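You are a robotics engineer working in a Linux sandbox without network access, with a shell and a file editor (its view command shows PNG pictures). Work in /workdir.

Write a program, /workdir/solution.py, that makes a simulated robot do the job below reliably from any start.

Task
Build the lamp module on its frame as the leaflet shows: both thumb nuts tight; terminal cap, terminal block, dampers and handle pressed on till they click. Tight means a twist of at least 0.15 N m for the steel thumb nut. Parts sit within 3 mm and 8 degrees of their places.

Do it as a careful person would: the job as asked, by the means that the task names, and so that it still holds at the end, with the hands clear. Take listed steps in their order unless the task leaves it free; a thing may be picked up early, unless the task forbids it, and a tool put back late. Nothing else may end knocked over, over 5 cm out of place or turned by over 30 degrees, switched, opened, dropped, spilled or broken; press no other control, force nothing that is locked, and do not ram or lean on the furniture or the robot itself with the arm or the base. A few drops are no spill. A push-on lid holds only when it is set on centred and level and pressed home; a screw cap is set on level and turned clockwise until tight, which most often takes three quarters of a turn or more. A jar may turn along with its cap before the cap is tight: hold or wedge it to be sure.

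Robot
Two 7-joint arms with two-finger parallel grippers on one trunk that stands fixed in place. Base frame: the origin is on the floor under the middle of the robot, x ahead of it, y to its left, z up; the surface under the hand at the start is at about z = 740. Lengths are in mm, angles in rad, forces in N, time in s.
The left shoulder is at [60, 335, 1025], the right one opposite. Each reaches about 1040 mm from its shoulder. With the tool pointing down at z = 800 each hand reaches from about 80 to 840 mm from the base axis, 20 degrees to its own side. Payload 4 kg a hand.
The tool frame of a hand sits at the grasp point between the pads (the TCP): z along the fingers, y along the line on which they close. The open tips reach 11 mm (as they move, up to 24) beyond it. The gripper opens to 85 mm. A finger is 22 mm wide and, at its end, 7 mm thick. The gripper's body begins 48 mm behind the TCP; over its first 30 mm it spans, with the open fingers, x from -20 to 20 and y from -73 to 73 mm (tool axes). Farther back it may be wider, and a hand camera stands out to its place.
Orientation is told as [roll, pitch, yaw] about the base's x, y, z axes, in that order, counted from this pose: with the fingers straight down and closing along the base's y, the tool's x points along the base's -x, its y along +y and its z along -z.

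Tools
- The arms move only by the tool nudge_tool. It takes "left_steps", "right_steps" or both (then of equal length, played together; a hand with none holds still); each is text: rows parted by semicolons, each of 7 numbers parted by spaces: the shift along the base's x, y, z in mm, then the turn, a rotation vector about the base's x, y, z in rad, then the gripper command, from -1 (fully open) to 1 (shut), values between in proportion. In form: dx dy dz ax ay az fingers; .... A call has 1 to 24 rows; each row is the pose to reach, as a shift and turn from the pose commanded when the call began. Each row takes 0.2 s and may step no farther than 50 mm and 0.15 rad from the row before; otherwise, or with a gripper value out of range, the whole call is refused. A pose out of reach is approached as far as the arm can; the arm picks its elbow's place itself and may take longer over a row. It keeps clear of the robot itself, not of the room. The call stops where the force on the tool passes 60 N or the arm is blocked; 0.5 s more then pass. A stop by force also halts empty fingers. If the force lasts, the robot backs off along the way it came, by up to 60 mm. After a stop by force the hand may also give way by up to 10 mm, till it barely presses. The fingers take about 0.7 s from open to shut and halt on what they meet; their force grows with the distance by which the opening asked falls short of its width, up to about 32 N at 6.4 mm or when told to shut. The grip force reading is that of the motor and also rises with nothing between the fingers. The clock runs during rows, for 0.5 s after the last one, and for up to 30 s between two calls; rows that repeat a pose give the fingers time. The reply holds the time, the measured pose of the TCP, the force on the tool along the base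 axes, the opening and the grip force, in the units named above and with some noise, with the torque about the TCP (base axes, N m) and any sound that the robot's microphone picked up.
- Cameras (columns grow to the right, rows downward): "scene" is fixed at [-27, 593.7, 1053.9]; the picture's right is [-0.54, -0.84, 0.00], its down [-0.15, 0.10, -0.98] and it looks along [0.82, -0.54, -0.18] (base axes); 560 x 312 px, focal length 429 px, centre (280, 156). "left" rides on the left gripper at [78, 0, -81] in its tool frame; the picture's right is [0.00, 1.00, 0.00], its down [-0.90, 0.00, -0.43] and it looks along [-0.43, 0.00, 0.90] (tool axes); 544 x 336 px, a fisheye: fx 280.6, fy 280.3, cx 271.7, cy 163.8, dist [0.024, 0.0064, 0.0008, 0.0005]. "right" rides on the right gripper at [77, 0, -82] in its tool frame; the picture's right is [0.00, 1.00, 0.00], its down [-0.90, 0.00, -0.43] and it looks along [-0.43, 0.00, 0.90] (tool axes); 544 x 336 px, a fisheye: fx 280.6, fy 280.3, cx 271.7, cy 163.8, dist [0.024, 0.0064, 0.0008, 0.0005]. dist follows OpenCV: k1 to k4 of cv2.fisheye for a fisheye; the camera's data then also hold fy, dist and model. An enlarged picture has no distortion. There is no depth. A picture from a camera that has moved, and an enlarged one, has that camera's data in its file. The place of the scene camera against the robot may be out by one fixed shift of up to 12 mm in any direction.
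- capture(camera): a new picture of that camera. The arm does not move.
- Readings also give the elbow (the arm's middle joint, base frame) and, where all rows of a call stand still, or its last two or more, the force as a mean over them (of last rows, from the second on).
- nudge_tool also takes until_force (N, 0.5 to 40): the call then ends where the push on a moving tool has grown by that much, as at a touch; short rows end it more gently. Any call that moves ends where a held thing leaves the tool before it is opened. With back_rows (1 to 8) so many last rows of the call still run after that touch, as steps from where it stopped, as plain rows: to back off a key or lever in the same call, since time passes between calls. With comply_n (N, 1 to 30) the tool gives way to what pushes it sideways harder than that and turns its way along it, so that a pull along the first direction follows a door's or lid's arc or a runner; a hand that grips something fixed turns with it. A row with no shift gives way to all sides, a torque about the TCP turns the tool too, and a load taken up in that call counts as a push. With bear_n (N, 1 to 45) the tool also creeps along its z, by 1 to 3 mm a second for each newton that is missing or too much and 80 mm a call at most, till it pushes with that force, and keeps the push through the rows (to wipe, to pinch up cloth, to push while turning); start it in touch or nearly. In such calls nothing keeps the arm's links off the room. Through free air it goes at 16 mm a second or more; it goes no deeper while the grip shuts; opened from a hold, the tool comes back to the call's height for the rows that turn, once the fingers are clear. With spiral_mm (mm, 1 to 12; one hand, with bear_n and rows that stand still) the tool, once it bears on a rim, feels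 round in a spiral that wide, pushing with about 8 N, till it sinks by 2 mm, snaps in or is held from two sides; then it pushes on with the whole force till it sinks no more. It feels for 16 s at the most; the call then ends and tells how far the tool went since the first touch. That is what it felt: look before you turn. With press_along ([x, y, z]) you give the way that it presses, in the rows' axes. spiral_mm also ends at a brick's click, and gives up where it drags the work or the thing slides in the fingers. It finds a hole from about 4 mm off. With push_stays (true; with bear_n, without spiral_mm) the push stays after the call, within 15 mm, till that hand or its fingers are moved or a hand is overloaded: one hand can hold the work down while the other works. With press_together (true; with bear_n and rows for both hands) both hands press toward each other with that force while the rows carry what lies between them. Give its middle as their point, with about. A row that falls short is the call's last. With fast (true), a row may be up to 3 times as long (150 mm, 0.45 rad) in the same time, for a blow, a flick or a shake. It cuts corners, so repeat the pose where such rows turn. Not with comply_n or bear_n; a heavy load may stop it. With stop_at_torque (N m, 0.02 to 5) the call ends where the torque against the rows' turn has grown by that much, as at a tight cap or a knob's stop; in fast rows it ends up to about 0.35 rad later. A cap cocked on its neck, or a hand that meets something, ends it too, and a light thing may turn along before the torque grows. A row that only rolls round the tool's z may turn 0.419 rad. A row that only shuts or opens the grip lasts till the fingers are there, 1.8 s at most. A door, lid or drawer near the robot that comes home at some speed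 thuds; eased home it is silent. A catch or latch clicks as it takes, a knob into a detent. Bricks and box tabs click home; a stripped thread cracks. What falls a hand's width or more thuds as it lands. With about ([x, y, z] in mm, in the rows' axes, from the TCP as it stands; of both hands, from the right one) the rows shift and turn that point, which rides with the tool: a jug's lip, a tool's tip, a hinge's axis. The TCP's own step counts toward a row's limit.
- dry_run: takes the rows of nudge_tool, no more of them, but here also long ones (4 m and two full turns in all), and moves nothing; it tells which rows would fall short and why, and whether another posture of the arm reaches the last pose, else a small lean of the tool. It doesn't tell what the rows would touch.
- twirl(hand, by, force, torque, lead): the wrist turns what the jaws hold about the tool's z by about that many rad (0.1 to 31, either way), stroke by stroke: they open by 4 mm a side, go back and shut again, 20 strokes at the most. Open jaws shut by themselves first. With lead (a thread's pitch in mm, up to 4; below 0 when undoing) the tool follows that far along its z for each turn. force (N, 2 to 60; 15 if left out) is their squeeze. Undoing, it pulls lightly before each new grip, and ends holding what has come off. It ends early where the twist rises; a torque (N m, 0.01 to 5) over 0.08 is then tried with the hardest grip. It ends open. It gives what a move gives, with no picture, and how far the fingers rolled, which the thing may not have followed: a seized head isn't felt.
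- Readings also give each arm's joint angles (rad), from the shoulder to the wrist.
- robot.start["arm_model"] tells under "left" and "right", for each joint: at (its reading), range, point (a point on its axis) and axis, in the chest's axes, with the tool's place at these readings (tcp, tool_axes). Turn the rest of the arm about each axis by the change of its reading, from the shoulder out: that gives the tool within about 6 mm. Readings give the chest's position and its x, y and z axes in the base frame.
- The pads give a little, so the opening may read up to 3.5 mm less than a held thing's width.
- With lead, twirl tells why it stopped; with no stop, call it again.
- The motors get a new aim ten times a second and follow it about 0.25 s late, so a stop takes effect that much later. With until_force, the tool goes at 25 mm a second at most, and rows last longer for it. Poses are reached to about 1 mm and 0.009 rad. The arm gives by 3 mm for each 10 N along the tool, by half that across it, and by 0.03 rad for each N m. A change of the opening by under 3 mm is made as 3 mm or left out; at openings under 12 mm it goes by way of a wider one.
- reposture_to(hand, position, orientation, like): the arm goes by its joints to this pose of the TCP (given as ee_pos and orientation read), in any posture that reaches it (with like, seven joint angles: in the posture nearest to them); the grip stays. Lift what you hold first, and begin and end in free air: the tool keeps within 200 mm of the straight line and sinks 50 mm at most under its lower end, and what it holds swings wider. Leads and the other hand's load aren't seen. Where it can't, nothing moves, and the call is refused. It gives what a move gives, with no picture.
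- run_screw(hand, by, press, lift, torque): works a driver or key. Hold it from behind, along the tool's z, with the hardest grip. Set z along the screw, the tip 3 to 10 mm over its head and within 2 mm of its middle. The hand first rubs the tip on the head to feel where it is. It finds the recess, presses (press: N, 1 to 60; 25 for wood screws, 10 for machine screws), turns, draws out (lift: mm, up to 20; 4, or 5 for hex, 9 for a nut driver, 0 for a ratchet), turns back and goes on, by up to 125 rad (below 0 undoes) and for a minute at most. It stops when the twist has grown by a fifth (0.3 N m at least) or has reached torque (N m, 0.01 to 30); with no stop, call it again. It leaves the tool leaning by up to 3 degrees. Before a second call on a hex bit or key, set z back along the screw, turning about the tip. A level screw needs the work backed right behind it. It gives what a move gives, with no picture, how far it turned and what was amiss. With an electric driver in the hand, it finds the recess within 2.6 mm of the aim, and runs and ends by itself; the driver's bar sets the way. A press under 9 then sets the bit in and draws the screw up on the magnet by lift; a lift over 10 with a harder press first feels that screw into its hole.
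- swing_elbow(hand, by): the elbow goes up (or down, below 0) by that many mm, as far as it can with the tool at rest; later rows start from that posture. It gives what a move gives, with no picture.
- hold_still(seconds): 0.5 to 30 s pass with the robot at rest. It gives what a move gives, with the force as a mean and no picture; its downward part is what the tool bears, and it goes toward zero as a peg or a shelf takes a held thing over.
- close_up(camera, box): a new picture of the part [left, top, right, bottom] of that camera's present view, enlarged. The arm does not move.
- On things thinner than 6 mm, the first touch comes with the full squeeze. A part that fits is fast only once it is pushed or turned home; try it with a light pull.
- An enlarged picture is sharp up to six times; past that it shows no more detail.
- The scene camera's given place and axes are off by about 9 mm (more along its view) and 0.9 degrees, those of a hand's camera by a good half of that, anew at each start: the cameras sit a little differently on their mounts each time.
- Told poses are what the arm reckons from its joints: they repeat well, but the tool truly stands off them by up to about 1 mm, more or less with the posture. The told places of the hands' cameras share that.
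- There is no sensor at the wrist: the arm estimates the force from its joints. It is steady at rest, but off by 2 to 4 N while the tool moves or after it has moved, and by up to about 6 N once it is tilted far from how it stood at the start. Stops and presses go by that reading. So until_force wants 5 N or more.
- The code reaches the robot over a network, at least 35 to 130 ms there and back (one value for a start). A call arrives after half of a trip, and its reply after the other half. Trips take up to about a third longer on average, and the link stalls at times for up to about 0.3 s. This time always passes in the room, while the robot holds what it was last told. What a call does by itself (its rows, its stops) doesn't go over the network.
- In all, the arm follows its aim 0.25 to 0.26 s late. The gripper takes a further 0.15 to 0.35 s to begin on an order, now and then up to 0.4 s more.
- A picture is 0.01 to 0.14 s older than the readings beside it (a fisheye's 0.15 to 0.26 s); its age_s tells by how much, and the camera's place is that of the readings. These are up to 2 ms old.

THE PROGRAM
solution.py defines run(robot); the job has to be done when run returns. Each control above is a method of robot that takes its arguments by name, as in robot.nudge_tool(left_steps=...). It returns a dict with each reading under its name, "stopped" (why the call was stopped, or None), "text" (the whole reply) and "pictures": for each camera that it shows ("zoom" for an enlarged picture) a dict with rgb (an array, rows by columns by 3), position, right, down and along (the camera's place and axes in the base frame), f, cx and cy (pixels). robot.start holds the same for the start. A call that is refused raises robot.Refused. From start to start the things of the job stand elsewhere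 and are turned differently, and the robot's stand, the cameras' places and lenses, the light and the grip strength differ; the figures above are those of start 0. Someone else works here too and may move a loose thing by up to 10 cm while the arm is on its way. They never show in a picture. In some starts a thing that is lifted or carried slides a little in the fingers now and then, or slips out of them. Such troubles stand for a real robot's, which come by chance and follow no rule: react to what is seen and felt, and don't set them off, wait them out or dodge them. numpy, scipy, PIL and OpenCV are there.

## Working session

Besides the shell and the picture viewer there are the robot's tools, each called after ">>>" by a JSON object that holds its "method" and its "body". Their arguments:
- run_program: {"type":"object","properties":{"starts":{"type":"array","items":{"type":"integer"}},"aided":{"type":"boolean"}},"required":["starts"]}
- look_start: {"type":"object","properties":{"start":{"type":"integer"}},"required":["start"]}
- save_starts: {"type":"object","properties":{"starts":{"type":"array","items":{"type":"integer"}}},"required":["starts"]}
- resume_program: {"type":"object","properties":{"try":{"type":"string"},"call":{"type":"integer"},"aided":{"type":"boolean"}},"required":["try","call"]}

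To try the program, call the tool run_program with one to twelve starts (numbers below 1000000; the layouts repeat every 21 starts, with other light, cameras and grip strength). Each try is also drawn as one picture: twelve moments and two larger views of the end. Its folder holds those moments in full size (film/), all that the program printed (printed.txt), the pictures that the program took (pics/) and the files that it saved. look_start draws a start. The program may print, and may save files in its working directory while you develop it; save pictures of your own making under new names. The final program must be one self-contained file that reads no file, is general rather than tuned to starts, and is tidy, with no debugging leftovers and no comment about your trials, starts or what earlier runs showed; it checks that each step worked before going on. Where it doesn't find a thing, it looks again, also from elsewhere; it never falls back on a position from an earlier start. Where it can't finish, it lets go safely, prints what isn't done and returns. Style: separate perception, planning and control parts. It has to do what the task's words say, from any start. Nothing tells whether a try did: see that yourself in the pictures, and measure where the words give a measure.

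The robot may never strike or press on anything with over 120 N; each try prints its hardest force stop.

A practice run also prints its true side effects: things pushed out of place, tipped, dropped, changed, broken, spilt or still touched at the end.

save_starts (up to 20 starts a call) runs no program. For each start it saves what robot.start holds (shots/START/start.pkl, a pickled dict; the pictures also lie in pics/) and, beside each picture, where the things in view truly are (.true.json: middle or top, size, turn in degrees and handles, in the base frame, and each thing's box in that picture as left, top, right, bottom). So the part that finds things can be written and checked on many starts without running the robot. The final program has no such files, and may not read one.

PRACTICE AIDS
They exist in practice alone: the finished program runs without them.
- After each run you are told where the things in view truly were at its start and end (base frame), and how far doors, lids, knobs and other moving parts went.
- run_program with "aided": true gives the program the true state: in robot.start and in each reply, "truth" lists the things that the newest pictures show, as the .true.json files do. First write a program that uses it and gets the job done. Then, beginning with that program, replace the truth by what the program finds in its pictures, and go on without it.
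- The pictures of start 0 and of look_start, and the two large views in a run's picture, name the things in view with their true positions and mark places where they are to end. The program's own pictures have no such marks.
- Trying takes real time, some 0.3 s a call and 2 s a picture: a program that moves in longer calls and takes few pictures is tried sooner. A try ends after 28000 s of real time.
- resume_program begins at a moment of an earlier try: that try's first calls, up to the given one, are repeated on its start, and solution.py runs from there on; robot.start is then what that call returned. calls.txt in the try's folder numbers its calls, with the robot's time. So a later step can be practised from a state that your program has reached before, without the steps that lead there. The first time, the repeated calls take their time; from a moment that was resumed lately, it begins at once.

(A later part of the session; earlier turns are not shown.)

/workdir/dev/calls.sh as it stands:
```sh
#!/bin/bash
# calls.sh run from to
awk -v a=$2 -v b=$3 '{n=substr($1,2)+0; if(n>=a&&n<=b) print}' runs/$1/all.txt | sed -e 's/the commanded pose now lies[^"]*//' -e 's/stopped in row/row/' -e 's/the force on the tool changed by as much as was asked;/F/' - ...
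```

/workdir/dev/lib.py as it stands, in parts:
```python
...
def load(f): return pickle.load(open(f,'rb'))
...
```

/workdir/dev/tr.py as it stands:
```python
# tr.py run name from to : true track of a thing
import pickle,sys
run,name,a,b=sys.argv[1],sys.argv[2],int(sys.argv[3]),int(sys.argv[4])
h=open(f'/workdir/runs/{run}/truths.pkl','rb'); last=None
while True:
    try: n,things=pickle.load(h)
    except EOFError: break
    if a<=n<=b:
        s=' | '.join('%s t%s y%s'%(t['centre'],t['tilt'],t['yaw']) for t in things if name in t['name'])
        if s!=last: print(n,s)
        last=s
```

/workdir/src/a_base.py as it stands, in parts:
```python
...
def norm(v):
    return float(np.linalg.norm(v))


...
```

```bash
cd /workdir && ls runs | tail -30; python3 dev/sum.py 018_; sed -n '/#41[0-9] /,$p' runs/018_start31/all.txt | head -0; grep -n "SCREW_DOWN\|TROUBLE\|IN_SEAT.*nut" runs/018_start31/log.txt | head -60
```

```text
014_start1
014_start14
014_start15
014_start2
014_start3
014_start4
014_start5
014_start6
014_start7
015_start0
015_start15
015_start18
015_start3
016_start21
016_start24
016_start36
016_start8
017_start8
018_start22
018_start23
018_start25
018_start26
018_start27
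018_start28
018_start30
018_start31
018_start32
018_start33
018_start34
018_start35
22 scre:RETRY#184++ plat:RETRY#234 !nut#252(thumb nut is not where it was) p23 duct:RETRY#693 bloc:RETRY#729 p17 card#766 slid[-1.1 0.3 0.02] p15 p14 p12
23 !glas#71(front glass is not where it was) cap#506 slid[-0.8 -0.2 0.08] p27 p17 card#628 slid[0.3 10.9 -0.02] damp#656 slid[-0.2 -3.9 0.01] !damp#657(damper lies awkwardly in hand) damp:RETRY#732++ p18 p27 p14
25 p18 p14 damp:RETRY#597 p15 p3 hand#683 slid[-0.3 3.1 0.00] p18
26 scre:RETRY#157 !nut#542(thumb nut does not come tight) p18 !duct#674(right hand was stopped: stopped in row) !duct#758(no air duct is seen) !duct#840(no air duct is seen)
27 scre:RETRY#182++ p13 bloc:RETRY#543+++ p22 p27 p21 p15
28 glas:RETRY#97 !lamp#114(lamp has slipped from fingers) !lamp#198(no lamp is seen) !lamp#280(no lamp is seen)
30 !glas#75(fingers did not close on front glass) p19 p29 p22 p14 p15
31 !lamp#114(lamp is not where it was) scre:RETRY#235 !nut#594(thumb nut does not come tight) !nut#794(thumb nut does not come tight) !nut#991(thumb nut does not come tight)
32 !nut#507(thumb nut does not come tight) p27 duct:RETRY#687++++ p18 p30 p18 p27
33 scre:RETRY#184 plat#203 slid[1.0 0.2 0.01] p24 duct:RETRY#573 bloc:RETRY#608+ p24 card#653 slid[-0.5 -0.5 0.03] p15 p18 p19
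34 p13 p17 card#595 slid[-0.3 -1.6 0.01] p20 damp:RETRY#686++++ !damp#719(damper does not go into its seat) damp:RETRY#794+ p16 p19
35 scre:RETRY#152++ p20 p21 p28 p14 p15
46:!! TROUBLE #114 in grip: the lamp is not where it was
159:  IN_SEAT #298 thumb nut (0.25 0.06 5.42 | 0.003 -0.002 -0.000)
161:  SCREW_DOWN #298 t=411 thumb nut(666.33 59.80 773.33 | -0.002 -0.000 -1.669) (-38.00 0.00 28.30 | 0.000 0.000 0.000)
164:  IN_SEAT #308 thumb nut (-0.01 0.23 5.36 | 0.001 0.001 0.000)
167:  IN_SEAT #321 thumb nut (0.27 0.22 3.93 | 0.000 0.003 -0.000)
170:  IN_SEAT #332 thumb nut (0.18 0.13 2.59 | 0.000 0.001 -0.000)
173:  IN_SEAT #343 thumb nut (0.27 0.13 1.08 | 0.002 0.001 0.000)
176:  IN_SEAT #349 thumb nut (0.16 0.17 0.36 | -0.002 -0.000 -0.000)
179:  IN_SEAT #356 thumb nut (0.19 0.05 0.46 | -0.000 0.000 -0.000)
182:  IN_SEAT #363 thumb nut (0.23 0.05 0.30 | -0.001 0.002 -0.000)
186:  IN_SEAT #370 thumb nut (0.08 -0.05 -0.12 | -0.003 -0.001 -0.000)
190:  IN_SEAT #377 thumb nut (0.06 -0.01 -0.30 | -0.004 -0.000 -0.000)
211:  IN_SEAT #413 thumb nut (-0.01 0.04 4.82 | -0.002 -0.002 -0.000)
213:  SCREW_DOWN #413 t=714 thumb nut(659.90 -13.44 772.89 | -0.002 0.004 -1.653) (38.00 0.00 28.30 | 0.000 0.000 0.000)
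217:  IN_SEAT #424 thumb nut (-0.01 -0.02 4.99 | 0.003 -0.000 -0.000)
220:  IN_SEAT #437 thumb nut (-0.20 -0.16 4.15 | 0.001 -0.002 0.000)
223:  IN_SEAT #448 thumb nut (-0.15 -0.11 2.55 | 0.003 -0.004 0.000)
226:  IN_SEAT #459 thumb nut (-0.25 -0.05 1.53 | -0.001 -0.004 0.000)
229:  IN_SEAT #468 thumb nut (-0.20 -0.09 0.85 | -0.001 -0.004 0.000)
232:  IN_SEAT #473 thumb nut (-0.22 -0.11 0.78 | -0.001 -0.004 0.000)
235:  IN_SEAT #478 thumb nut (-0.14 -0.07 1.01 | -0.001 -0.003 0.000)
238:  IN_SEAT #484 thumb nut (-0.24 -0.11 0.82 | -0.002 -0.003 0.000)
241:  IN_SEAT #489 thumb nut (-0.29 -0.17 0.68 | -0.002 -0.004 0.000)
244:  IN_SEAT #493 thumb nut (-0.22 -0.07 0.81 | -0.002 -0.003 0.000)
247:  IN_SEAT #498 thumb nut (-0.24 -0.13 0.84 | -0.002 -0.003 0.000)
250:  IN_SEAT #503 thumb nut (-0.20 -0.10 0.90 | -0.002 -0.003 0.000)
253:  IN_SEAT #508 thumb nut (-0.24 -0.13 0.76 | -0.001 -0.003 0.000)
256:  IN_SEAT #512 thumb nut (-0.25 -0.09 0.85 | -0.001 -0.004 0.000)
259:  IN_SEAT #517 thumb nut (-0.22 -0.07 0.88 | -0.001 -0.003 0.000)
262:  IN_SEAT #522 thumb nut (-0.28 -0.11 0.71 | -0.001 -0.003 0.000)
265:  IN_SEAT #526 thumb nut (-0.23 -0.08 0.95 | -0.001 -0.003 0.000)
268:  IN_SEAT #532 thumb nut (-0.25 -0.11 0.78 | -0.002 -0.004 0.000)
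271:  IN_SEAT #537 thumb nut (-0.19 -0.12 0.77 | -0.001 -0.004 0.000)
274:  IN_SEAT #542 thumb nut (-0.23 -0.07 0.85 | -0.002 -0.003 0.000)
277:  IN_SEAT #547 thumb nut (-0.26 -0.11 0.80 | -0.002 -0.003 0.000)
280:  IN_SEAT #552 thumb nut (-0.30 -0.16 0.85 | -0.002 -0.004 0.000)
283:  IN_SEAT #557 thumb nut (-0.24 -0.12 0.81 | -0.001 -0.004 0.000)
286:  IN_SEAT #562 thumb nut (-0.22 -0.11 0.76 | -0.001 -0.003 0.000)
289:  IN_SEAT #567 thumb nut (-0.21 -0.14 0.75 | -0.001 -0.004 0.000)
292:  IN_SEAT #571 thumb nut (-0.23 -0.07 0.88 | -0.001 -0.003 0.000)
295:  IN_SEAT #576 thumb nut (-0.24 -0.11 0.65 | -0.002 -0.003 0.000)
298:  IN_SEAT #580 thumb nut (-0.23 -0.17 0.70 | -0.001 -0.004 0.000)
301:  IN_SEAT #584 thumb nut (-0.21 -0.10 0.87 | -0.001 -0.004 0.000)
304:  IN_SEAT #589 thumb nut (-0.24 -0.14 0.63 | -0.001 -0.004 0.000)
305:!! TROUBLE #594 in screw_down: the thumb nut does not come tight
314:  IN_SEAT #632 thumb nut (0.04 -0.16 0.02 | -0.002 0.008 -0.000)
316:  SCREW_DOWN #632 t=1334 thumb nut(658.88 -14.06 768.21 | 0.008 0.001 -1.666) (38.00 0.00 28.30 | 0.000 0.000 0.000)
320:  IN_SEAT #642 thumb nut (0.01 -0.03 0.29 | 0.002 0.001 -0.000)
324:  IN_SEAT #651 thumb nut (-0.11 -0.04 0.65 | 0.000 0.001 -0.000)
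327:  IN_SEAT #655 thumb nut (-0.22 -0.04 0.89 | -0.001 -0.003 0.000)
330:  IN_SEAT #660 thumb nut (-0.22 -0.11 0.91 | -0.001 -0.004 0.000)
333:  IN_SEAT #665 thumb nut (-0.21 -0.07 0.81 | -0.001 -0.003 0.000)
336:  IN_SEAT #670 thumb nut (-0.21 -0.12 0.76 | -0.001 -0.004 0.000)
339:  IN_SEAT #674 thumb nut (-0.26 -0.07 0.85 | -0.002 -0.004 0.000)
342:  IN_SEAT #679 thumb nut (-0.17 -0.06 0.78 | -0.001 -0.004 0.000)
345:  IN_SEAT #684 thumb nut (-0.24 -0.13 0.68 | -0.002 -0.004 0.000)
348:  IN_SEAT #688 thumb nut (-0.21 -0.10 0.77 | -0.002 -0.003 0.000)
351:  IN_SEAT #693 thumb nut (-0.23 -0.13 0.73 | -0.002 -0.004 0.000)
354:  IN_SEAT #697 thumb nut (-0.23 -0.10 0.94 | -0.002 -0.003 0.000)
357:  IN_SEAT #703 thumb nut (-0.25 -0.16 0.90 | -0.002 -0.004 0.000)
```

```bash
cd /workdir && grep "stop_at_torque\|hold_" runs/018_start31/all.txt | awk '{n=substr($1,2)+0; if(n>=330&&n<=470) print}' | sed -e 's/the commanded pose now lies[^"]*//' | cut -c1-210 | head -70
```

```text
#330 t=539.9 l hold_ {'seconds': 0.5} pos=[666.4, 62.6, 815.4] yaw=0.768 F=[1.8, 0.8, -0.6] T=[-0.36, 0.25, 0.12] gap=28.4 []
#341 t=591.3 l hold_ {'seconds': 0.5} pos=[666.3, 62.5, 814.8] yaw=0.773 F=[1.5, 0.5, -1.6] T=[-0.12, 0.21, 0.12] gap=28.1 []
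#347 t=612.3 l hold_ {'seconds': 0.5} pos=[666.5, 61.8, 813.0] yaw=0.773 F=[-0.3, 1.8, -0.3] T=[-0.29, -0.04, 0.12] gap=28.4 []
#351 t=622.7 l nudge {'stop_at_torque': 0.3} pos=[666.1, 62.6, 811.6] yaw=0.773 F=[2.0, 1.3, 0.0] T=[-0.35, 0.05, -0.01] gap=22.3 []
#352 t=623.7 l hold_ {'seconds': 0.5} pos=[666.1, 62.6, 811.6] yaw=0.773 F=[1.8, 1.5, -0.1] T=[-0.33, 0.01, -0.03] gap=22.3 []
#354 t=625.9 l hold_ {'seconds': 0.5} pos=[665.9, 62.6, 811.8] yaw=0.773 F=[1.0, 2.0, -0.1] T=[-0.28, 0.11, -0.05] gap=28.1 []
#358 t=634.7 l nudge {'stop_at_torque': 0.3} pos=[665.6, 62.1, 811.9] yaw=0.771 F=[1.3, -0.2, -1.6] T=[-0.09, 0.2, 0.19] gap=22.9 []
#359 t=635.7 l hold_ {'seconds': 0.5} pos=[665.6, 62.1, 811.9] yaw=0.771 F=[1.6, 0.0, -1.6] T=[-0.07, 0.18, 0.16] gap=22.9 []
#361 t=638.2 l hold_ {'seconds': 0.5} pos=[665.9, 62.3, 812.2] yaw=0.771 F=[0.9, 0.0, -1.2] T=[-0.08, 0.14, 0.16] gap=27.5 []
#365 t=645.0 l nudge {'stop_at_torque': 0.3} pos=[666.0, 62.7, 812.1] yaw=1.85 F=[1.3, 1.3, -2.3] T=[-0.18, -0.18, 0.12] gap=21.2 ['stopped in row 6 (left hand): the torque grew by the amount asked; the command
#366 t=646.0 l hold_ {'seconds': 0.5} pos=[666.0, 62.7, 812.0] yaw=1.85 F=[1.1, 1.3, -2.4] T=[-0.18, -0.18, 0.12] gap=21.2 []
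#368 t=648.2 l hold_ {'seconds': 0.5} pos=[665.8, 62.7, 812.2] yaw=1.85 F=[0.3, 0.8, -2.7] T=[-0.12, -0.19, 0.15] gap=28.4 []
#372 t=654.5 l nudge {'stop_at_torque': 0.3} pos=[666.1, 62.5, 811.5] yaw=1.677 F=[1.5, -0.3, -0.6] T=[-0.07, 0.12, 0.1] gap=21.2 ['stopped in row 9 (left hand): the torque grew by the amount asked; the command
#373 t=655.5 l hold_ {'seconds': 0.5} pos=[666.0, 62.5, 811.5] yaw=1.679 F=[1.1, -0.3, -0.9] T=[-0.07, 0.1, 0.14] gap=21.2 []
#375 t=657.8 l hold_ {'seconds': 0.5} pos=[665.8, 62.5, 811.7] yaw=1.679 F=[-0.3, -0.6, -0.9] T=[0.03, 0.02, 0.12] gap=28.4 []
#379 t=661.9 l nudge {'stop_at_torque': 0.3} pos=[666.1, 63.0, 811.6] yaw=2.056 F=[1.2, 0.6, -0.8] T=[-0.16, 0.12, -0.01] gap=22.9 ['stopped in row 3 (left hand): the torque grew by the amount asked; the comman
#380 t=663.0 l hold_ {'seconds': 0.5} pos=[666.1, 63.0, 811.6] yaw=2.057 F=[1.5, 0.8, -0.7] T=[-0.18, 0.09, 0.04] gap=22.9 []
#390 t=687.3 l hold_ {'seconds': 0.5} pos=[670.8, 154.6, 822.6] yaw=1.832 F=[-0.3, 0.5, -1.1] T=[-0.12, -0.03, 0.22] gap=32.8 []
#395 t=692.8 l hold_ {'seconds': 0.5} pos=[671.6, 154.3, 781.7] yaw=1.833 F=[-0.4, 0.1, -2.4] T=[-0.18, 0.04, 0.14] gap=21.2 []
#399 t=698.6 l hold_ {'seconds': 0.5} pos=[659.5, -13.2, 881.7] yaw=1.494 F=[1.6, -0.6, -1.4] T=[-0.04, 0.14, -0.08] gap=21.2 []
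#404 t=703.7 l hold_ {'seconds': 0.5} pos=[660.8, -12.8, 823.7] yaw=1.485 F=[0.1, 1.0, -1.0] T=[-0.08, -0.02, -0.05] gap=21.2 []
#411 t=714.5 l hold_ {'seconds': 0.5} pos=[660.0, -13.2, 858.8] yaw=1.485 F=[-0.2, 1.1, -2.7] T=[-0.16, -0.01, -0.05] gap=28.4 []
#422 t=736.6 r hold_ {'seconds': 0.5} pos=[660.2, -13.4, 857.5] yaw=-1.657 F=[-0.3, 1.3, 1.4] T=[-0.31, -0.17, -0.02] gap=28.1 []
#435 t=792.0 r hold_ {'seconds': 0.5} pos=[659.9, -14.3, 817.1] yaw=-2.347 F=[-0.1, 0.8, 0.8] T=[0.0, 0.01, -0.19] gap=27.5 []
#446 t=844.2 r hold_ {'seconds': 0.5} pos=[661.0, -13.8, 816.7] yaw=-2.354 F=[-0.2, 1.3, 0.6] T=[-0.29, -0.15, -0.14] gap=28.4 []
#457 t=896.3 r hold_ {'seconds': 0.5} pos=[660.3, -13.9, 814.8] yaw=-2.354 F=[1.5, 0.0, 2.3] T=[0.12, 0.2, -0.1] gap=28.4 []
#466 t=935.4 r hold_ {'seconds': 0.5} pos=[660.4, -13.6, 813.1] yaw=-2.351 F=[0.7, -0.4, 1.6] T=[0.09, -0.09, -0.14] gap=27.5 []
```

```bash
cd /workdir && grep -ho "heard[^']*" runs/018_*/all.txt | sort | uniq -c; python3 dev/tr.py 018_start31 nut 320 600 | cut -c1-150 | head -50; for r in 26 32; do grep "IN_SEAT.*nut" runs/018_start$r/log.txt | awk '{print $7}' | tr '\n' ' '; echo; done
```

```text
     46 heard: snap
      1 heard: thud, thud
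320 [672.0, 154.0, 755.0] t0 y-99.0 | [666.0, 61.0, 787.0] t0 y-49.0
322 [672.0, 154.0, 755.0] t0 y-99.0 | [666.0, 61.0, 787.0] t0 y-128.0
323 [672.0, 154.0, 755.0] t0 y-99.0 | [666.0, 61.0, 787.0] t0 y155.0
324 [672.0, 154.0, 755.0] t0 y-99.0 | [666.0, 62.0, 787.0] t0 y74.0
325 [672.0, 154.0, 755.0] t0 y-99.0 | [666.0, 61.0, 786.0] t0 y-7.0
326 [672.0, 154.0, 755.0] t0 y-99.0 | [666.0, 62.0, 786.0] t0 y-87.0
327 [672.0, 154.0, 755.0] t0 y-99.0 | [666.0, 62.0, 786.0] t0 y-168.0
328 [672.0, 154.0, 755.0] t0 y-99.0 | [666.0, 62.0, 786.0] t0 y112.0
329 [672.0, 154.0, 755.0] t0 y-99.0 | [666.0, 62.0, 786.0] t0 y31.0
333 [672.0, 154.0, 755.0] t0 y-99.0 | [666.0, 62.0, 785.0] t0 y-49.0
334 [672.0, 154.0, 755.0] t0 y-99.0 | [667.0, 62.0, 785.0] t0 y-130.0
335 [672.0, 154.0, 755.0] t0 y-99.0 | [666.0, 62.0, 785.0] t0 y155.0
336 [672.0, 154.0, 755.0] t0 y-99.0 | [666.0, 62.0, 785.0] t0 y75.0
337 [672.0, 154.0, 755.0] t0 y-99.0 | [667.0, 62.0, 785.0] t0 y-5.0
338 [672.0, 154.0, 755.0] t0 y-99.0 | [666.0, 62.0, 785.0] t0 y-85.0
339 [672.0, 154.0, 755.0] t0 y-99.0 | [666.0, 62.0, 784.0] t0 y-160.0
340 [672.0, 154.0, 755.0] t0 y-99.0 | [666.0, 62.0, 784.0] t0 y120.0
344 [672.0, 154.0, 755.0] t0 y-99.0 | [666.0, 62.0, 784.0] t0 y40.0
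345 [672.0, 154.0, 755.0] t0 y-99.0 | [666.0, 62.0, 784.0] t0 y-41.0
346 [672.0, 154.0, 755.0] t0 y-99.0 | [666.0, 62.0, 784.0] t0 y-114.0
351 [672.0, 154.0, 755.0] t0 y-99.0 | [666.0, 62.0, 784.0] t0 y165.0
358 [672.0, 154.0, 755.0] t0 y-99.0 | [666.0, 62.0, 783.0] t0 y85.0
365 [672.0, 154.0, 755.0] t0 y-99.0 | [666.0, 62.0, 783.0] t0 y83.0
372 [672.0, 154.0, 755.0] t0 y-99.0 | [666.0, 62.0, 783.0] t0 y73.0
373 [672.0, 154.0, 755.0] t0 y-99.0 | [666.0, 62.0, 783.0] t0 y74.0
379 [672.0, 154.0, 755.0] t0 y-99.0 | [666.0, 62.0, 783.0] t0 y66.0
394 [671.0, 154.0, 755.0] t1 y-98.0 | [666.0, 62.0, 783.0] t0 y66.0
397 [672.0, 154.0, 770.0] t1 y-98.0 | [666.0, 62.0, 783.0] t0 y66.0
398 [659.0, -14.0, 855.0] t0 y-118.0 | [666.0, 62.0, 783.0] t0 y66.0
402 [660.0, -14.0, 818.0] t0 y-118.0 | [666.0, 62.0, 783.0] t0 y66.0
403 [660.0, -13.0, 797.0] t0 y-118.0 | [666.0, 62.0, 783.0] t0 y66.0
407 [659.0, -14.0, 797.0] t0 y-118.0 | [666.0, 62.0, 783.0] t0 y66.0
408 [660.0, -14.0, 789.0] t0 y-118.0 | [666.0, 62.0, 783.0] t0 y66.0
418 [660.0, -14.0, 788.0] t0 y-118.0 | [666.0, 62.0, 783.0] t0 y66.0
427 [660.0, -14.0, 788.0] t0 y158.0 | [666.0, 62.0, 783.0] t0 y66.0
428 [660.0, -14.0, 788.0] t0 y78.0 | [666.0, 62.0, 783.0] t0 y66.0
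429 [660.0, -14.0, 788.0] t0 y-3.0 | [666.0, 62.0, 783.0] t0 y66.0
430 [660.0, -14.0, 788.0] t0 y-83.0 | [666.0, 62.0, 783.0] t0 y66.0
431 [660.0, -14.0, 788.0] t0 y-159.0 | [666.0, 62.0, 783.0] t0 y66.0
432 [660.0, -14.0, 787.0] t0 y121.0 | [666.0, 62.0, 783.0] t0 y66.0
433 [660.0, -14.0, 787.0] t0 y40.0 | [666.0, 62.0, 783.0] t0 y66.0
434 [660.0, -14.0, 787.0] t0 y-40.0 | [666.0, 62.0, 783.0] t0 y66.0
438 [660.0, -14.0, 787.0] t0 y-113.0 | [666.0, 62.0, 783.0] t0 y66.0
439 [660.0, -14.0, 787.0] t0 y166.0 | [666.0, 62.0, 783.0] t0 y66.0
440 [660.0, -14.0, 787.0] t0 y86.0 | [666.0, 62.0, 783.0] t0 y66.0
441 [660.0, -14.0, 786.0] t0 y5.0 | [666.0, 62.0, 783.0] t0 y66.0
442 [660.0, -14.0, 786.0] t0 y-68.0 | [666.0, 62.0, 783.0] t0 y66.0
443 [660.0, -14.0, 786.0] t0 y-148.0 | [666.0, 62.0, 783.0] t0 y66.0
444 [660.0, -14.0, 786.0] t0 y132.0 | [666.0, 62.0, 783.0] t0 y66.0
445 [660.0, -14.0, 786.0] t0 y67.0 | [666.0, 62.0, 783.0] t0 y66.0
5.48 5.24 3.88 2.44 1.15 0.57 0.25 -0.28 0.03 4.83 4.89 4.20 2.67 1.44 0.84 0.87 0.71 0.78 0.77 0.82 0.81 0.76 0.83 0.87 0.83 0.80 0.76 0.67 0.79 0.65 0.87 0.95 0.81 0.83 0.80 0.61 0.78 0.67 0.81 0.85 -0.04 0.07 0.22 0.17 
5.19 5.22 3.98 2.55 1.39 0.34 -0.04 -0.12 5.02 5.13 4.02 2.77 1.53 0.84 0.85 1.06 1.03 0.69 0.89 0.81 0.79 0.81 0.66 0.91 0.81 0.72 0.76 0.63 0.56 0.77 0.68 0.63 0.81 0.56 0.75 0.72 0.61 0.62 0.71 -0.35 0.35 0.75 0.72 0.41 0.87 0.72 0.64 0.61 0.51 
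```

```bash
cd /workdir && for r in 22 23 25 27 30 33 34 35; do echo -n "$r: "; grep "stop_at_torque" runs/018_start$r/all.txt | sed -e "s/^#\([0-9]*\) t=[0-9.]* \(.\).*T=\[[^]]*, \([^],]*\)\] gap=\([0-9.]*\) \[\('stopped in row \([0-9]*\)\)\?.*/\2\1:\6(\3)/" | tr '\n' ' '; echo; done; ls runs/018_start31 | grep -v "^o0\|^p0"
```

```text
22: l368:(0.1) l375:(0.1) l382:8(0.01) l389:3(-0.11) l396:3(0.04) r595:5(-0.23) r602:6(-0.14) r609:5(-0.32) 
23: l330:12(0.0) l337:2(0.13) l344:2(0.14) r471:2(-0.04) r478:2(0.05) r485:2(-0.03) 
25: l288:17(0.06) l295:11(0.01) l302:3(-0.11) r401:8(-0.06) r408:4(-0.1) r415:7(-0.31) 
27: l313:(0.19) l320:6(0.15) l327:16(0.08) l334:5(-0.06) r426:10(-0.1) r433:11(-0.14) r440:11(-0.18) 
30: l335:(0.19) l342:10(0.13) l349:3(0.11) l356:3(0.22) r452:8(0.04) r459:7(0.03) r466:8(0.05) 
33: l303:(0.2) l310:(0.15) l317:13(0.11) l324:5(0.14) l331:5(0.1) r432:2(0.03) r485:13(0.09) r492:2(-0.14) 
34: l296:4(0.04) l303:3(0.07) l310:6(-0.02) r430:7(-0.18) r445:8(-0.05) r458:7(-0.24) 
35: l316:(0.1) l323:8(0.16) l330:5(0.05) l337:6(0.0) r432:5(-0.23) r439:5(-0.08) r446:5(-0.07) 
all.txt
calls.txt
film
film.png
fits.pkl
log.txt
pics
printed.txt
solution.py
survey0058.pkl
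survey0145.pkl
survey0627.pkl
survey0827.pkl
truths.pkl
```

```bash
cd /workdir && python3 dev/tr.py 018_start31 nut 445 1000 | cut -c1-150 | awk '{print $1, $4,$6, $10,$12}' | tr '\n' ';'; echo; python3 dev/tr.py 018_start31 frame 290 1000 | head -30 | tr '\n' ';'; echo; dev/calls.sh 018_start31 465 490 200;  grep "^#4[6-9][0-9] " runs/018_start31/all.txt | grep -o "T=[^]]*\]" | tr '\n' ' '
```

```text
445 786.0] y67.0 783.0] y66.0;449 785.0] y-13.0 783.0] y66.0;450 785.0] y-93.0 783.0] y66.0;451 785.0] y-173.0 783.0] y66.0;452 785.0] y112.0 783.0] y66.0;453 785.0] y31.0 783.0] y66.0;454 785.0] y-49.0 783.0] y66.0;455 784.0] y-113.0 783.0] y66.0;456 784.0] y167.0 783.0] y66.0;460 784.0] y88.0 783.0] y66.0;461 784.0] y24.0 783.0] y66.0;462 784.0] y-54.0 783.0] y66.0;463 784.0] y-109.0 784.0] y66.0;464 784.0] y-118.0 784.0] y66.0;538 784.0] y-118.0 784.0] y66.0;553 784.0] y-119.0 784.0] y66.0;750 784.0] y-119.0 784.0] y67.0;892 784.0] y-119.0 784.0] y67.0;897 784.0] y-119.0 784.0] y67.0;902 784.0] y-119.0 784.0] y67.0;943 784.0] y-119.0 784.0] y67.0;
290 [662.0, 18.0, 759.0] t0 y-96.0;310 [662.0, 19.0, 759.0] t0 y-96.0;311 [663.0, 19.0, 759.0] t0 y-96.0;312 [663.0, 19.0, 759.0] t0 y-95.0;314 [663.0, 20.0, 759.0] t0 y-95.0;373 [663.0, 21.0, 759.0] t0 y-95.0;408 [663.0, 20.0, 759.0] t0 y-95.0;548 [662.0, 20.0, 759.0] t0 y-95.0;681 [662.0, 20.0, 759.0] t0 y-96.0;735 [662.0, 19.0, 759.0] t0 y-96.0;
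#465 t=934.4 r {} pos=[660.4, -13.5, 813.2] yaw=-2.351 F=[0.7, -0.6, 1.7] gap=27.5 []
#466 t=935.4 r hold_ {'seconds': 0.5} pos=[660.4, -13.6, 813.1] yaw=-2.351 F=[0.7, -0.4, 1.6] gap=27.5 []
#469 t=942.3 r {} pos=[660.9, -13.7, 814.3] yaw=-2.356 F=[0.7, 0.4, 0.9] gap=27.5 []
#470 t=948.4 r {} pos=[660.6, -13.9, 812.7] yaw=-2.351 F=[0.5, -0.3, 0.8] gap=27.5 []
#471 t=949.5 r hold_ {'seconds': 0.5} pos=[660.5, -13.9, 812.5] yaw=-2.351 F=[0.5, -0.4, 1.1] gap=27.5 []
#474 t=956.6 r {} pos=[660.6, -14.0, 813.0] yaw=-2.356 F=[0.2, -0.3, 1.3] gap=28.1 []
#475 t=963.2 r {} pos=[660.7, -13.8, 813.2] yaw=-2.355 F=[1.3, -0.3, 0.5] gap=27.5 []
#476 t=964.3 r hold_ {'seconds': 0.5} pos=[660.8, -13.7, 813.4] yaw=-2.355 F=[1.2, -0.1, 0.6] gap=27.5 []
#479 t=971.5 r {} pos=[661.0, -14.4, 813.6] yaw=-2.353 F=[0.1, -0.5, 1.9] gap=27.5 []
#480 t=977.8 r {} pos=[660.6, -13.4, 813.3] yaw=-2.354 F=[0.8, 0.3, 2.5] gap=27.5 []
#481 t=984.0 r {} pos=[660.7, -14.3, 813.5] yaw=-2.351 F=[-0.7, 0.9, 1.4] gap=27.5 []
#482 t=985.0 r hold_ {'seconds': 0.5} pos=[660.6, -14.3, 813.4] yaw=-2.351 F=[-0.7, 0.9, 1.2] gap=27.5 []
#485 t=992.2 r {} pos=[661.0, -14.1, 813.6] yaw=-2.351 F=[0.4, 0.0, 1.6] gap=27.5 []
#486 t=998.3 r {} pos=[660.0, -13.8, 813.2] yaw=-2.351 F=[0.4, 0.5, 1.7] gap=28.1 []
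#487 t=999.4 r hold_ {'seconds': 0.5} pos=[660.0, -13.9, 813.0] yaw=-2.349 F=[0.4, 0.4, 1.5] gap=28.1 []
#490 t=1006.3 r {} pos=[660.4, -14.1, 812.8] yaw=-2.356 F=[0.3, -0.6, 1.8] gap=27.5 []
T=[0.02, -0.18, -0.1] T=[-0.05, -0.18, 0.02] T=[-0.09, 0.28, -0.17] T=[-0.19, -0.05, -0.1] T=[-0.08, 0.06, -0.08] T=[0.12, -0.08, -0.14] T=[0.09, -0.09, -0.14] T=[0.08, 0.14, -0.13] T=[-0.18, 0.0, -0.08] T=[-0.2, -0.03, -0.11] T=[-0.07, -0.16, -0.01] T=[0.23, 0.19, -0.04] T=[0.21, 0.17, -0.04] T=[0.15, -0.07, -0.31] T=[-0.15, 0.08, -0.11] T=[-0.02, -0.32, -0.12] T=[-0.01, -0.32, -0.12] T=[-0.04, 0.07, -0.17] T=[0.03, 0.09, -0.18] T=[0.05, 0.09, -0.18] T=[0.06, 0.11, -0.25] T=[0.06, 0.11, -0.25] T=[-0.04, 0.17, -0.15] T=[-0.02, 0.18, -0.2] T=[0.01, 0.15, -0.2] T=[0.12, -0.05, -0.06] 
```

```bash
cd /workdir && cat > dev/slides.py <<'E'
# slides.py run... : true offset between TCP and held part after every call, where it changes
import pickle,sys,re,glob
import numpy as np
for run in sys.argv[1:]:
  for d in sorted(glob.glob(f'/workdir/runs/{run}*/')):
    calls={}
    for l in open(d+'all.txt'):
        m=re.match(r'#(\d+) t=([\d.]+) (\w) (\w+).* pos=(\[[^]]*\]).*gap=([\d.]+)',l)
        calls[int(m.group(1))]=(float(m.group(2)),m.group(3),np.array(eval(m.group(5))),float(m.group(6)))
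    T={}
    h=open(d+'truths.pkl','rb')
    while True:
        try: n,th=pickle.load(h); T[n]=th
        except EOFError: break
    L=open(d+'log.txt').read().split('\n'); spans=[]; 
    for i,l in enumerate(L):
        m=re.match(r'  INSERT #(\d+)',l)
        if m: a=int(m.group(1))
        m2=re.match(r'  GRIP #\d+ t=\d+ (.*?)\(',l)
        if m2: name=m2.group(1)
        if m:
            e=next((int(re.search(r'#(\d+)',x).group(1)) for x in L[i:] if "'until_force': 8" in x or x.startswith('!!') or 'IN_SEAT' in x),a+20); spans.append((name,a,e))
    for name,a,e in spans:
        last=None; z0=None
        for n in range(a-3,e):
            if n not in calls or n not in T: continue
            t,s,p,g=calls[n]
            c=[np.array(x['centre']) for x in T[n] if name.split()[-1] in x['name'] and 'frame' not in x['name'] and 'holder' not in x['name']]
            if not c: continue
            c=min(c,key=lambda c:np.linalg.norm(c-p)); dist=c[2]-p[2]
            if last is not None and abs(dist-last[0])>1.9: print(d[-3:-1],name,f'#{n} (call {n-a} of carry) dz {dist-last[0]:.1f}  tcp {last[1].round()} -> {p.round()} gap {last[2]}->{g}')
            last=(dist,p,g)
E
python3 dev/slides.py 016_ 018_
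```

```text
21 vent screen #158 (call 16 of carry) dz -38.2  tcp [638.  64. 783.] -> [639.  63. 821.] gap 45.5->45.5
21 clamp plate #216 (call 15 of carry) dz -4.4  tcp [681.  60. 798.] -> [681.  60. 798.] gap 58.1->64.0
21 clamp plate #217 (call 16 of carry) dz -43.6  tcp [681.  60. 798.] -> [682.  60. 842.] gap 64.0->64.0
24 vent screen #179 (call 15 of carry) dz -39.1  tcp [712.  47. 788.] -> [712.  47. 827.] gap 46.1->46.1
24 clamp plate #205 (call 13 of carry) dz -2.9  tcp [676.  49. 797.] -> [676.  49. 797.] gap 58.0->64.1
24 clamp plate #206 (call 14 of carry) dz -44.3  tcp [676.  49. 797.] -> [676.  49. 841.] gap 64.1->64.1
24 thumb nut #328 (call 2 of carry) dz -3.1  tcp [630. 375. 796.] -> [672.  13. 883.] gap 21.2->21.2
36 clamp plate #206 (call 13 of carry) dz -6.2  tcp [698.  45. 799.] -> [698.  45. 799.] gap 57.9->64.0
36 clamp plate #207 (call 14 of carry) dz -44.3  tcp [698.  45. 799.] -> [698.  45. 844.] gap 64.0->64.0
t8 vent screen #182 (call 17 of carry) dz -39.3  tcp [741.  73. 786.] -> [741.  73. 825.] gap 45.5->45.5
t8 clamp plate #209 (call 14 of carry) dz -44.2  tcp [706.  76. 796.] -> [706.  76. 840.] gap 64.1->64.1
23 clamp plate #225 (call -2 of carry) dz -1.9  tcp [764. 309. 765.] -> [764. 309. 767.] gap 68.0->58.0
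23 clamp plate #241 (call 14 of carry) dz -4.2  tcp [709.  41. 798.] -> [709.  41. 799.] gap 58.0->64.1
23 clamp plate #242 (call 15 of carry) dz -43.3  tcp [709.  41. 799.] -> [709.  41. 842.] gap 64.1->64.1
23 hour counter card #625 (call 1 of carry) dz -10.8  tcp [ 725. -288.  786.] -> [ 724. -288.  799.] gap 4.7->4.7
23 damper #654 (call 2 of carry) dz 3.3  tcp [580. -90. 785.] -> [677. 101. 870.] gap 14.8->14.8
25 clamp plate #204 (call 14 of carry) dz -44.9  tcp [698.  49. 798.] -> [698.  50. 843.] gap 64.0->64.0
25 handle #681 (call 2 of carry) dz -2.5  tcp [ 536. -139.  805.] -> [696. 120. 892.] gap 46.0->46.0
26 clamp plate #219 (call 16 of carry) dz -6.2  tcp [663.  54. 799.] -> [663.  54. 800.] gap 58.4->63.2
26 clamp plate #220 (call 17 of carry) dz -44.9  tcp [663.  54. 800.] -> [663.  54. 844.] gap 63.2->63.2
27 clamp plate #227 (call 15 of carry) dz -2.2  tcp [672.  57. 797.] -> [672.  57. 797.] gap 58.0->64.0
27 clamp plate #228 (call 16 of carry) dz -43.8  tcp [672.  57. 797.] -> [671.  57. 841.] gap 64.0->64.0
28 lamp #113 (call 1 of carry) dz -15.8  tcp [714. 228. 798.] -> [714. 228. 813.] gap 17.9->4.8
30 clamp plate #248 (call 16 of carry) dz -4.0  tcp [665.  50. 797.] -> [665.  50. 797.] gap 58.0->64.0
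30 clamp plate #249 (call 17 of carry) dz -44.6  tcp [665.  50. 797.] -> [664.  50. 841.] gap 64.0->64.0
31 clamp plate #265 (call 15 of carry) dz -2.1  tcp [662.  23. 796.] -> [662.  23. 796.] gap 58.0->64.1
31 clamp plate #266 (call 16 of carry) dz -44.6  tcp [662.  23. 796.] -> [662.  22. 841.] gap 64.1->64.1
32 clamp plate #188 (call 13 of carry) dz -2.1  tcp [664.  45. 798.] -> [664.  45. 798.] gap 57.9->64.0
32 clamp plate #189 (call 14 of carry) dz -43.7  tcp [664.  45. 798.] -> [663.  44. 842.] gap 64.0->64.0
33 clamp plate #214 (call 15 of carry) dz -2.9  tcp [665.  58. 798.] -> [665.  58. 798.] gap 58.0->64.1
33 clamp plate #215 (call 16 of carry) dz -44.3  tcp [665.  58. 798.] -> [665.  58. 843.] gap 64.1->64.1
34 clamp plate #205 (call 13 of carry) dz -4.0  tcp [711.  71. 796.] -> [711.  71. 796.] gap 58.0->64.0
34 clamp plate #206 (call 14 of carry) dz -44.2  tcp [711.  71. 796.] -> [711.  71. 841.] gap 64.0->64.0
35 clamp plate #226 (call 15 of carry) dz -3.3  tcp [665.  56. 798.] -> [665.  56. 798.] gap 58.1->64.1
35 clamp plate #227 (call 16 of carry) dz -44.0  tcp [665.  56. 798.] -> [666.  56. 842.] gap 64.1->64.1
```

```bash
cd /workdir && dev/calls.sh 018_start26 660 676; python3 dev/tr.py 018_start26 duct 655 680; cat runs/018_start26/printed.txt; dev/calls.sh 018_start28 108 116
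```

```text
#660 t=1459.5 l hold_ {'seconds': 0.5} pos=[663.8, 53.5, 899.0] yaw=1.834 F=[-0.1, 0.4, -0.7] gap=0.0 []
#663 t=1464.1 l {} pos=[469.5, 430.1, 930.6] yaw=2.747 F=[0.2, -0.7, -0.2] gap=0.0 []
#664 t=1465.3 r {} pos=[469.5, -430.0, 930.7] yaw=-2.754 F=[-0.5, -0.8, -1.9] gap=54.4 []
#665 t=1469.3 r {} pos=[766.6, -235.8, 833.2] yaw=-1.626 F=[-1.5, 0.1, -0.7] gap=54.4 []
#666 t=1470.5 r hold_ {'seconds': 0.5} pos=[766.6, -235.8, 833.2] yaw=-1.626 F=[-1.5, 0.1, -1.0] gap=54.4 []
#668 t=1471.8 r {} pos=[765.3, -234.7, 822.1] yaw=-1.626 F=[-0.2, -0.3, -0.5] gap=54.4 []
#669 t=1473.8 r {uf: 10} pos=[766.0, -234.5, 792.3] yaw=-1.623 F=[0.9, 1.3, 0.8] gap=54.4 []
#670 t=1475.6 r {} pos=[766.0, -234.3, 792.7] yaw=-1.622 F=[1.1, 1.3, 0.7] gap=44.0 []
#671 t=1476.7 r hold_ {'seconds': 0.5} pos=[766.0, -234.3, 792.7] yaw=-1.622 F=[1.0, 1.4, 0.8] gap=44.0 []
#673 t=1478.5 r {} pos=[766.2, -234.5, 807.0] yaw=-1.622 F=[1.5, -0.8, -2.3] gap=44.0 []
#674 t=1480.3 r {} pos=[764.1, -232.7, 885.6] yaw=-1.621 F=[1.9, -2.7, -0.9] gap=8.8 ['row 6 (right hand): the held thing left the tool; the commanded pose is now the mea
#675 t=1481.1 r {} pos=[764.1, -232.7, 885.5] yaw=-1.621 F=[1.9, -2.6, -0.9] gap=0.0 []
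#676 t=1482.8 r {} pos=[764.1, -232.7, 885.5] yaw=-1.621 F=[1.8, -2.6, -0.8] gap=62.7 []
655 [765.0, -227.0, 764.0] t0 y-3.0
670 [766.0, -227.0, 764.0] t0 y-3.0
673 [766.0, -227.0, 779.0] t0 y-3.0
674 [712.0, -199.0, 750.0] t97 y42.0
thumb nut: the thumb nut does not come tight
air duct: the right hand was stopped: stopped in row 6 (right hand): the held thing left the tool; the commanded pose is now the measured one
air duct: no air duct is seen
air duct: no air duct is seen
Not done: air duct, terminal block, hour counter card, damper, damper, handle
#108 t=145.6 l {} pos=[713.2, 228.5, 826.8] yaw=1.508 F=[-1.3, 2.0, -1.6] gap=28.2 []
#109 t=147.6 l {uf: 10} pos=[713.9, 228.5, 797.0] yaw=1.499 F=[-1.5, 2.7, 0.2] gap=28.2 []
#110 t=148.9 l {} pos=[714.0, 228.3, 797.5] yaw=1.499 F=[-1.4, 2.7, 0.9] gap=17.9 []
#111 t=150.0 l hold_ {'seconds': 0.5} pos=[714.0, 228.3, 797.5] yaw=1.499 F=[-1.2, 2.2, 1.0] gap=17.9 []
#113 t=151.7 l {} pos=[714.0, 228.2, 813.3] yaw=1.499 F=[-0.3, 3.3, 1.5] gap=4.8 []
#114 t=156.0 l {} pos=[665.1, 54.1, 895.5] yaw=2.906 F=[1.5, 2.5, -2.1] gap=4.8 []
#115 t=156.9 l {} pos=[665.2, 54.3, 895.6] yaw=2.906 F=[1.6, 2.3, -2.1] gap=4.8 []
#116 t=159.8 l {} pos=[469.8, 430.4, 930.6] yaw=2.756 F=[-0.1, 1.8, -0.9] gap=4.8 []
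```

```bash
cd /workdir && cat > dev/retry.py <<'E'
# retry.py run... : insertions, with the height at which each try ended and where the part was found afterwards
import re,sys,glob
import numpy as np
for run in sys.argv[1:]:
  for d in sorted(glob.glob(f'/workdir/runs/{run}*/')):
    L=open(d+'log.txt').read().split('\n')
    for i,l in enumerate(L):
        if l.startswith('  GRIP'): g=l
        if l.startswith('  INSERT'):
            j=next((k for k in range(i+1,len(L)) if L[k].startswith(('MOUNT','!!','  IN_SEAT'))),len(L)-1)
            seg=L[i:j+1]
            tries=[x for x in seg if "'until_force': 8" in x]
            name=re.match(r'  GRIP #\d+ t=\d+ (.*?)\(',g).group(1).split()[-1]
            if len(tries)>1 or (len(sys.argv)>1 and '-a' in sys.argv):
                lu=[re.search(r'-> \[([^]]*)\]',x).group(1).split()[:2] for x in seg if 'line_up' in x]
                pos=[eval(re.search(r'pos=(\[[^]]*\])',x).group(1)) for x in tries]
                print(d[-3:-1],name,re.search(r'#\d+',l).group(0),re.search(r'plan\[(.*)\]',g).group(1),'seat',re.findall(r'\(([^)]*)\)',l)[1].replace('0.000 0.000 ',''))
                for p,u in zip(pos,lu): print('       ',p,u)
                print('       ',seg[-1][:90])
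E
python3 dev/retry.py 018_
```

```text
22 screen #162 right w40 tip[-0.  8. 21.] lean0.27 c3.0 seat 0.00 35.50 6.00 | -0.000
        [701.6, 53.6, 797.8] ['-0.25', '-0.27']
        [701.2, 54.0, 797.2] ['0.05', '-0.27']
        [701.6, 54.3, 797.6] ['-0.1', '-0.19']
        [701.1, 54.1, 789.1] ['0.04', '0.1']
          IN_SEAT #202 vent screen (-0.10 -0.33 -0.29 | 0.004 -0.009 -0.009)
22 plate #212 left w58 tip[0.  0.  9.5] lean0.00 c3.9 seat 0.00 -0.00 27.70 | 3.142
        [664.9, 46.9, 805.0] ['0.16', '-0.18']
        [664.9, 46.9, 805.0] ['-0.09', '0.07']
          IN_SEAT #247 clamp plate (0.04 -0.38 0.24 | -0.007 -0.006 0.003)
22 duct #672 right w44 tip[ 0. -8. 13.] lean0.00 c1.7 seat 56.00 -0.00 6.00 | 0.000 -0.000 1.571
        [676.4, -14.6, 789.4] ['0.1', '-0.02']
        [676.1, -14.4, 781.1] ['0.17', '-0.26']
          IN_SEAT #698 air duct (0.22 -0.11 0.09 | 0.000 -0.002 -0.010)
22 block #708 right w24 tip[ 0.  0. 11.] lean0.18 c1.3 seat 76.00 20.00 6.00 | 0.000 -0.000 0.000
        [698.6, -25.9, 785.3] ['0.06', '0.2']
        [698.5, -25.9, 785.4] ['-0.23', '0.06']
          IN_SEAT #734 terminal block (0.18 -0.29 0.75 | 0.002 -0.003 -0.015)
23 damper #710 left w15 tip[4. 0. 6.] lean0.00 c3.3 seat -54.00 -31.00 6.00 | --2.356
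        [677.7, 97.1, 787.3] ['0.46', '-0.94']
        [677.9, 97.0, 787.5] ['0.2', '-0.49']
        [676.8, 97.2, 787.4] ['-0.22', '0.07']
        [678.0, 97.4, 778.0] ['-0.06', '0.15']
          IN_SEAT #750 damper (0.13 0.46 2.09 | 0.005 0.003 0.000)
25 damper #575 left w15 tip[2. 0. 6.] lean-0.09 c3.2 seat -54.00 -31.00 6.00 | 0.000 -0.000 -2.618
        [665.2, 102.1, 788.7] ['0.25', '-0.54']
        [665.1, 101.9, 779.1] ['-0.42', '-0.09']
          IN_SEAT #602 damper (0.32 -0.10 1.64 | 0.000 0.002 0.000)
26 screen #134 right w40 tip[ 0.  -2.  19.5] lean0.36 c2.9 seat 0.00 -35.50 6.00 | -0.000
        [615.7, 59.9, 795.6] ['0.55', '0.55']
        [615.5, 60.3, 790.0] ['-0.04', '0.14']
          IN_SEAT #162 vent screen (-0.22 0.23 -0.53 | -0.000 -0.007 -0.006)
27 screen #163 right w40 tip[-0.   8.  22.5] lean0.36 c3.5 seat 0.00 35.50 6.00 | -0.000
        [707.7, 63.8, 798.3] ['0.24', '-0.06']
        [707.8, 64.3, 798.6] ['-0.35', '0.4']
        [707.8, 64.5, 799.1] ['-0.14', '0.06']
        [707.2, 63.9, 789.8] ['-0.09', '0.']
          IN_SEAT #202 vent screen (-0.17 -0.42 -0.83 | 0.003 -0.007 0.006)
27 block #525 left w24 tip[-4.  0. 11.] lean0.18 c1.5 seat 76.00 20.00 6.00 | 3.142
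        [705.7, -12.7, 784.5] ['0.1', '-0.15']
        [706.0, -12.9, 785.0] ['-0.17', '0.02']
        [706.3, -12.8, 785.2] ['0.08', '0.03']
        [706.3, -13.1, 785.3] ['0.46', '0.11']
        [705.7, -12.8, 784.2] ['0.01', '-0.21']
          IN_SEAT #567 terminal block (-0.34 0.03 0.38 | 0.002 -0.000 -0.022)
28 glass #78 left w32 tip[0. 0. 6.] lean0.00 c2.8 seat -0.00 -0.00 6.00 | -3.142
        [665.6, 53.9, 777.4] ['0.56', '-0.02']
        [665.2, 54.2, 775.8] ['0.19', '0.1']
          IN_SEAT #102 front glass (0.14 -0.11 0.43 | -0.007 0.001 -0.001)
31 screen #213 right w40 tip[-0.   8.  19.5] lean0.18 c3.7 seat -0.00 35.50 6.00 | 0.000 -0.000 0.000
        [702.5, 17.7, 797.1] ['0.26', '-0.57']
        [702.2, 18.0, 788.2] ['0.21', '0.08']
          IN_SEAT #240 vent screen (-0.08 0.04 -0.34 | 0.002 -0.005 0.000)
32 duct #665 right w44 tip[ 0. -8. 13.] lean0.00 c1.5 seat 56.00 0.00 6.00 | -0.000 -0.000 1.571
        [669.7, -16.2, 788.6] ['0.41', '-0.53']
        [669.9, -15.7, 788.4] ['0.03', '0.3']
        [669.6, -15.5, 788.7] ['-0.16', '-0.03']
        [669.7, -16.5, 788.4] ['0.02', '0.16']
        [670.6, -15.7, 789.4] ['0.1', '-0.19']
        [669.0, -15.7, 780.9] ['-0.03', '0.08']
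          IN_SEAT #720 air duct (-0.28 -0.07 -0.16 | 0.000 -0.004 -0.002)
33 screen #161 right w40 tip[-0.  8. 21.] lean0.36 c3.4 seat 0.00 35.50 6.00 | -0.000
        [700.6, 51.5, 796.4] ['0.37', '-0.17']
        [700.4, 51.7, 787.7] ['-0.2', '0.01']
          IN_SEAT #189 vent screen (-0.33 -0.05 -0.65 | 0.002 -0.004 -0.003)
33 duct #554 right w44 tip[ 0. -8. 13.] lean0.00 c2.3 seat 56.00 0.00 6.00 | 1.571
        [657.4, -4.7, 789.3] ['0.02', '0.17']
        [656.6, -5.3, 781.0] ['0.38', '0.05']
          IN_SEAT #578 air duct (-0.14 0.19 -0.03 | -0.001 0.002 -0.000)
33 block #588 right w24 tip[ 0.  0. 11.] lean0.09 c1.2 seat 76.00 20.00 6.00 | 0.000 -0.000 0.000
        [674.4, -20.8, 786.7] ['-0.54', '0.41']
        [674.8, -20.9, 786.8] ['-0.06', '0.13']
        [674.7, -21.1, 782.6] ['-0.29', '-0.32']
          IN_SEAT #621 terminal block (-0.19 0.04 0.64 | 0.003 -0.003 -0.009)
34 damper #664 left w15 tip[-6.   0.   7.5] lean0.18 c3.6 seat -54.00 31.00 6.00 | --0.785
        [750.5, 123.0, 785.4] ['-1.05', '0.45']
        [752.0, 122.1, 787.1] ['0.2', '-0.69']
        [752.9, 122.2, 787.1] ['0.09', '-0.02']
        [752.4, 122.9, 786.8] ['0.18', '-0.14']
        [750.5, 122.0, 788.4] ['-0.01', '-0.37']
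        [753.1, 122.5, 787.0] ['0.26', '-0.33']
        !! TROUBLE #719 in insert: the damper does not go into its seat
34 damper #773 left w15 tip[-4.  0.  6.] lean0.09 c3.4 seat -54.00 31.00 6.00 | 0.000 -0.000 -0.785
        [749.7, 121.7, 787.1] ['0.22', '-0.03']
        [749.8, 121.7, 787.0] ['-0.32', '-0.39']
        [750.0, 121.4, 777.6] ['0.03', '-0.03']
          IN_SEAT #807 damper (0.54 -0.29 1.88 | 0.003 -0.001 0.000)
35 screen #132 right w40 tip[ 0.  -8.  13.5] lean0.00 c2.5 seat -0.00 -35.50 6.00 | 0.000 -0.000 0.000
        [620.9, 54.2, 790.0] ['-0.05', '0.24']
        [621.0, 53.5, 790.5] ['0.46', '-0.']
        [620.9, 54.1, 790.7] ['0.08', '0.21']
        [620.1, 54.1, 781.4] ['-0.11', '0.84']
          IN_SEAT #172 vent screen (-0.46 -0.11 -0.10 | 0.001 -0.002 0.004)
```

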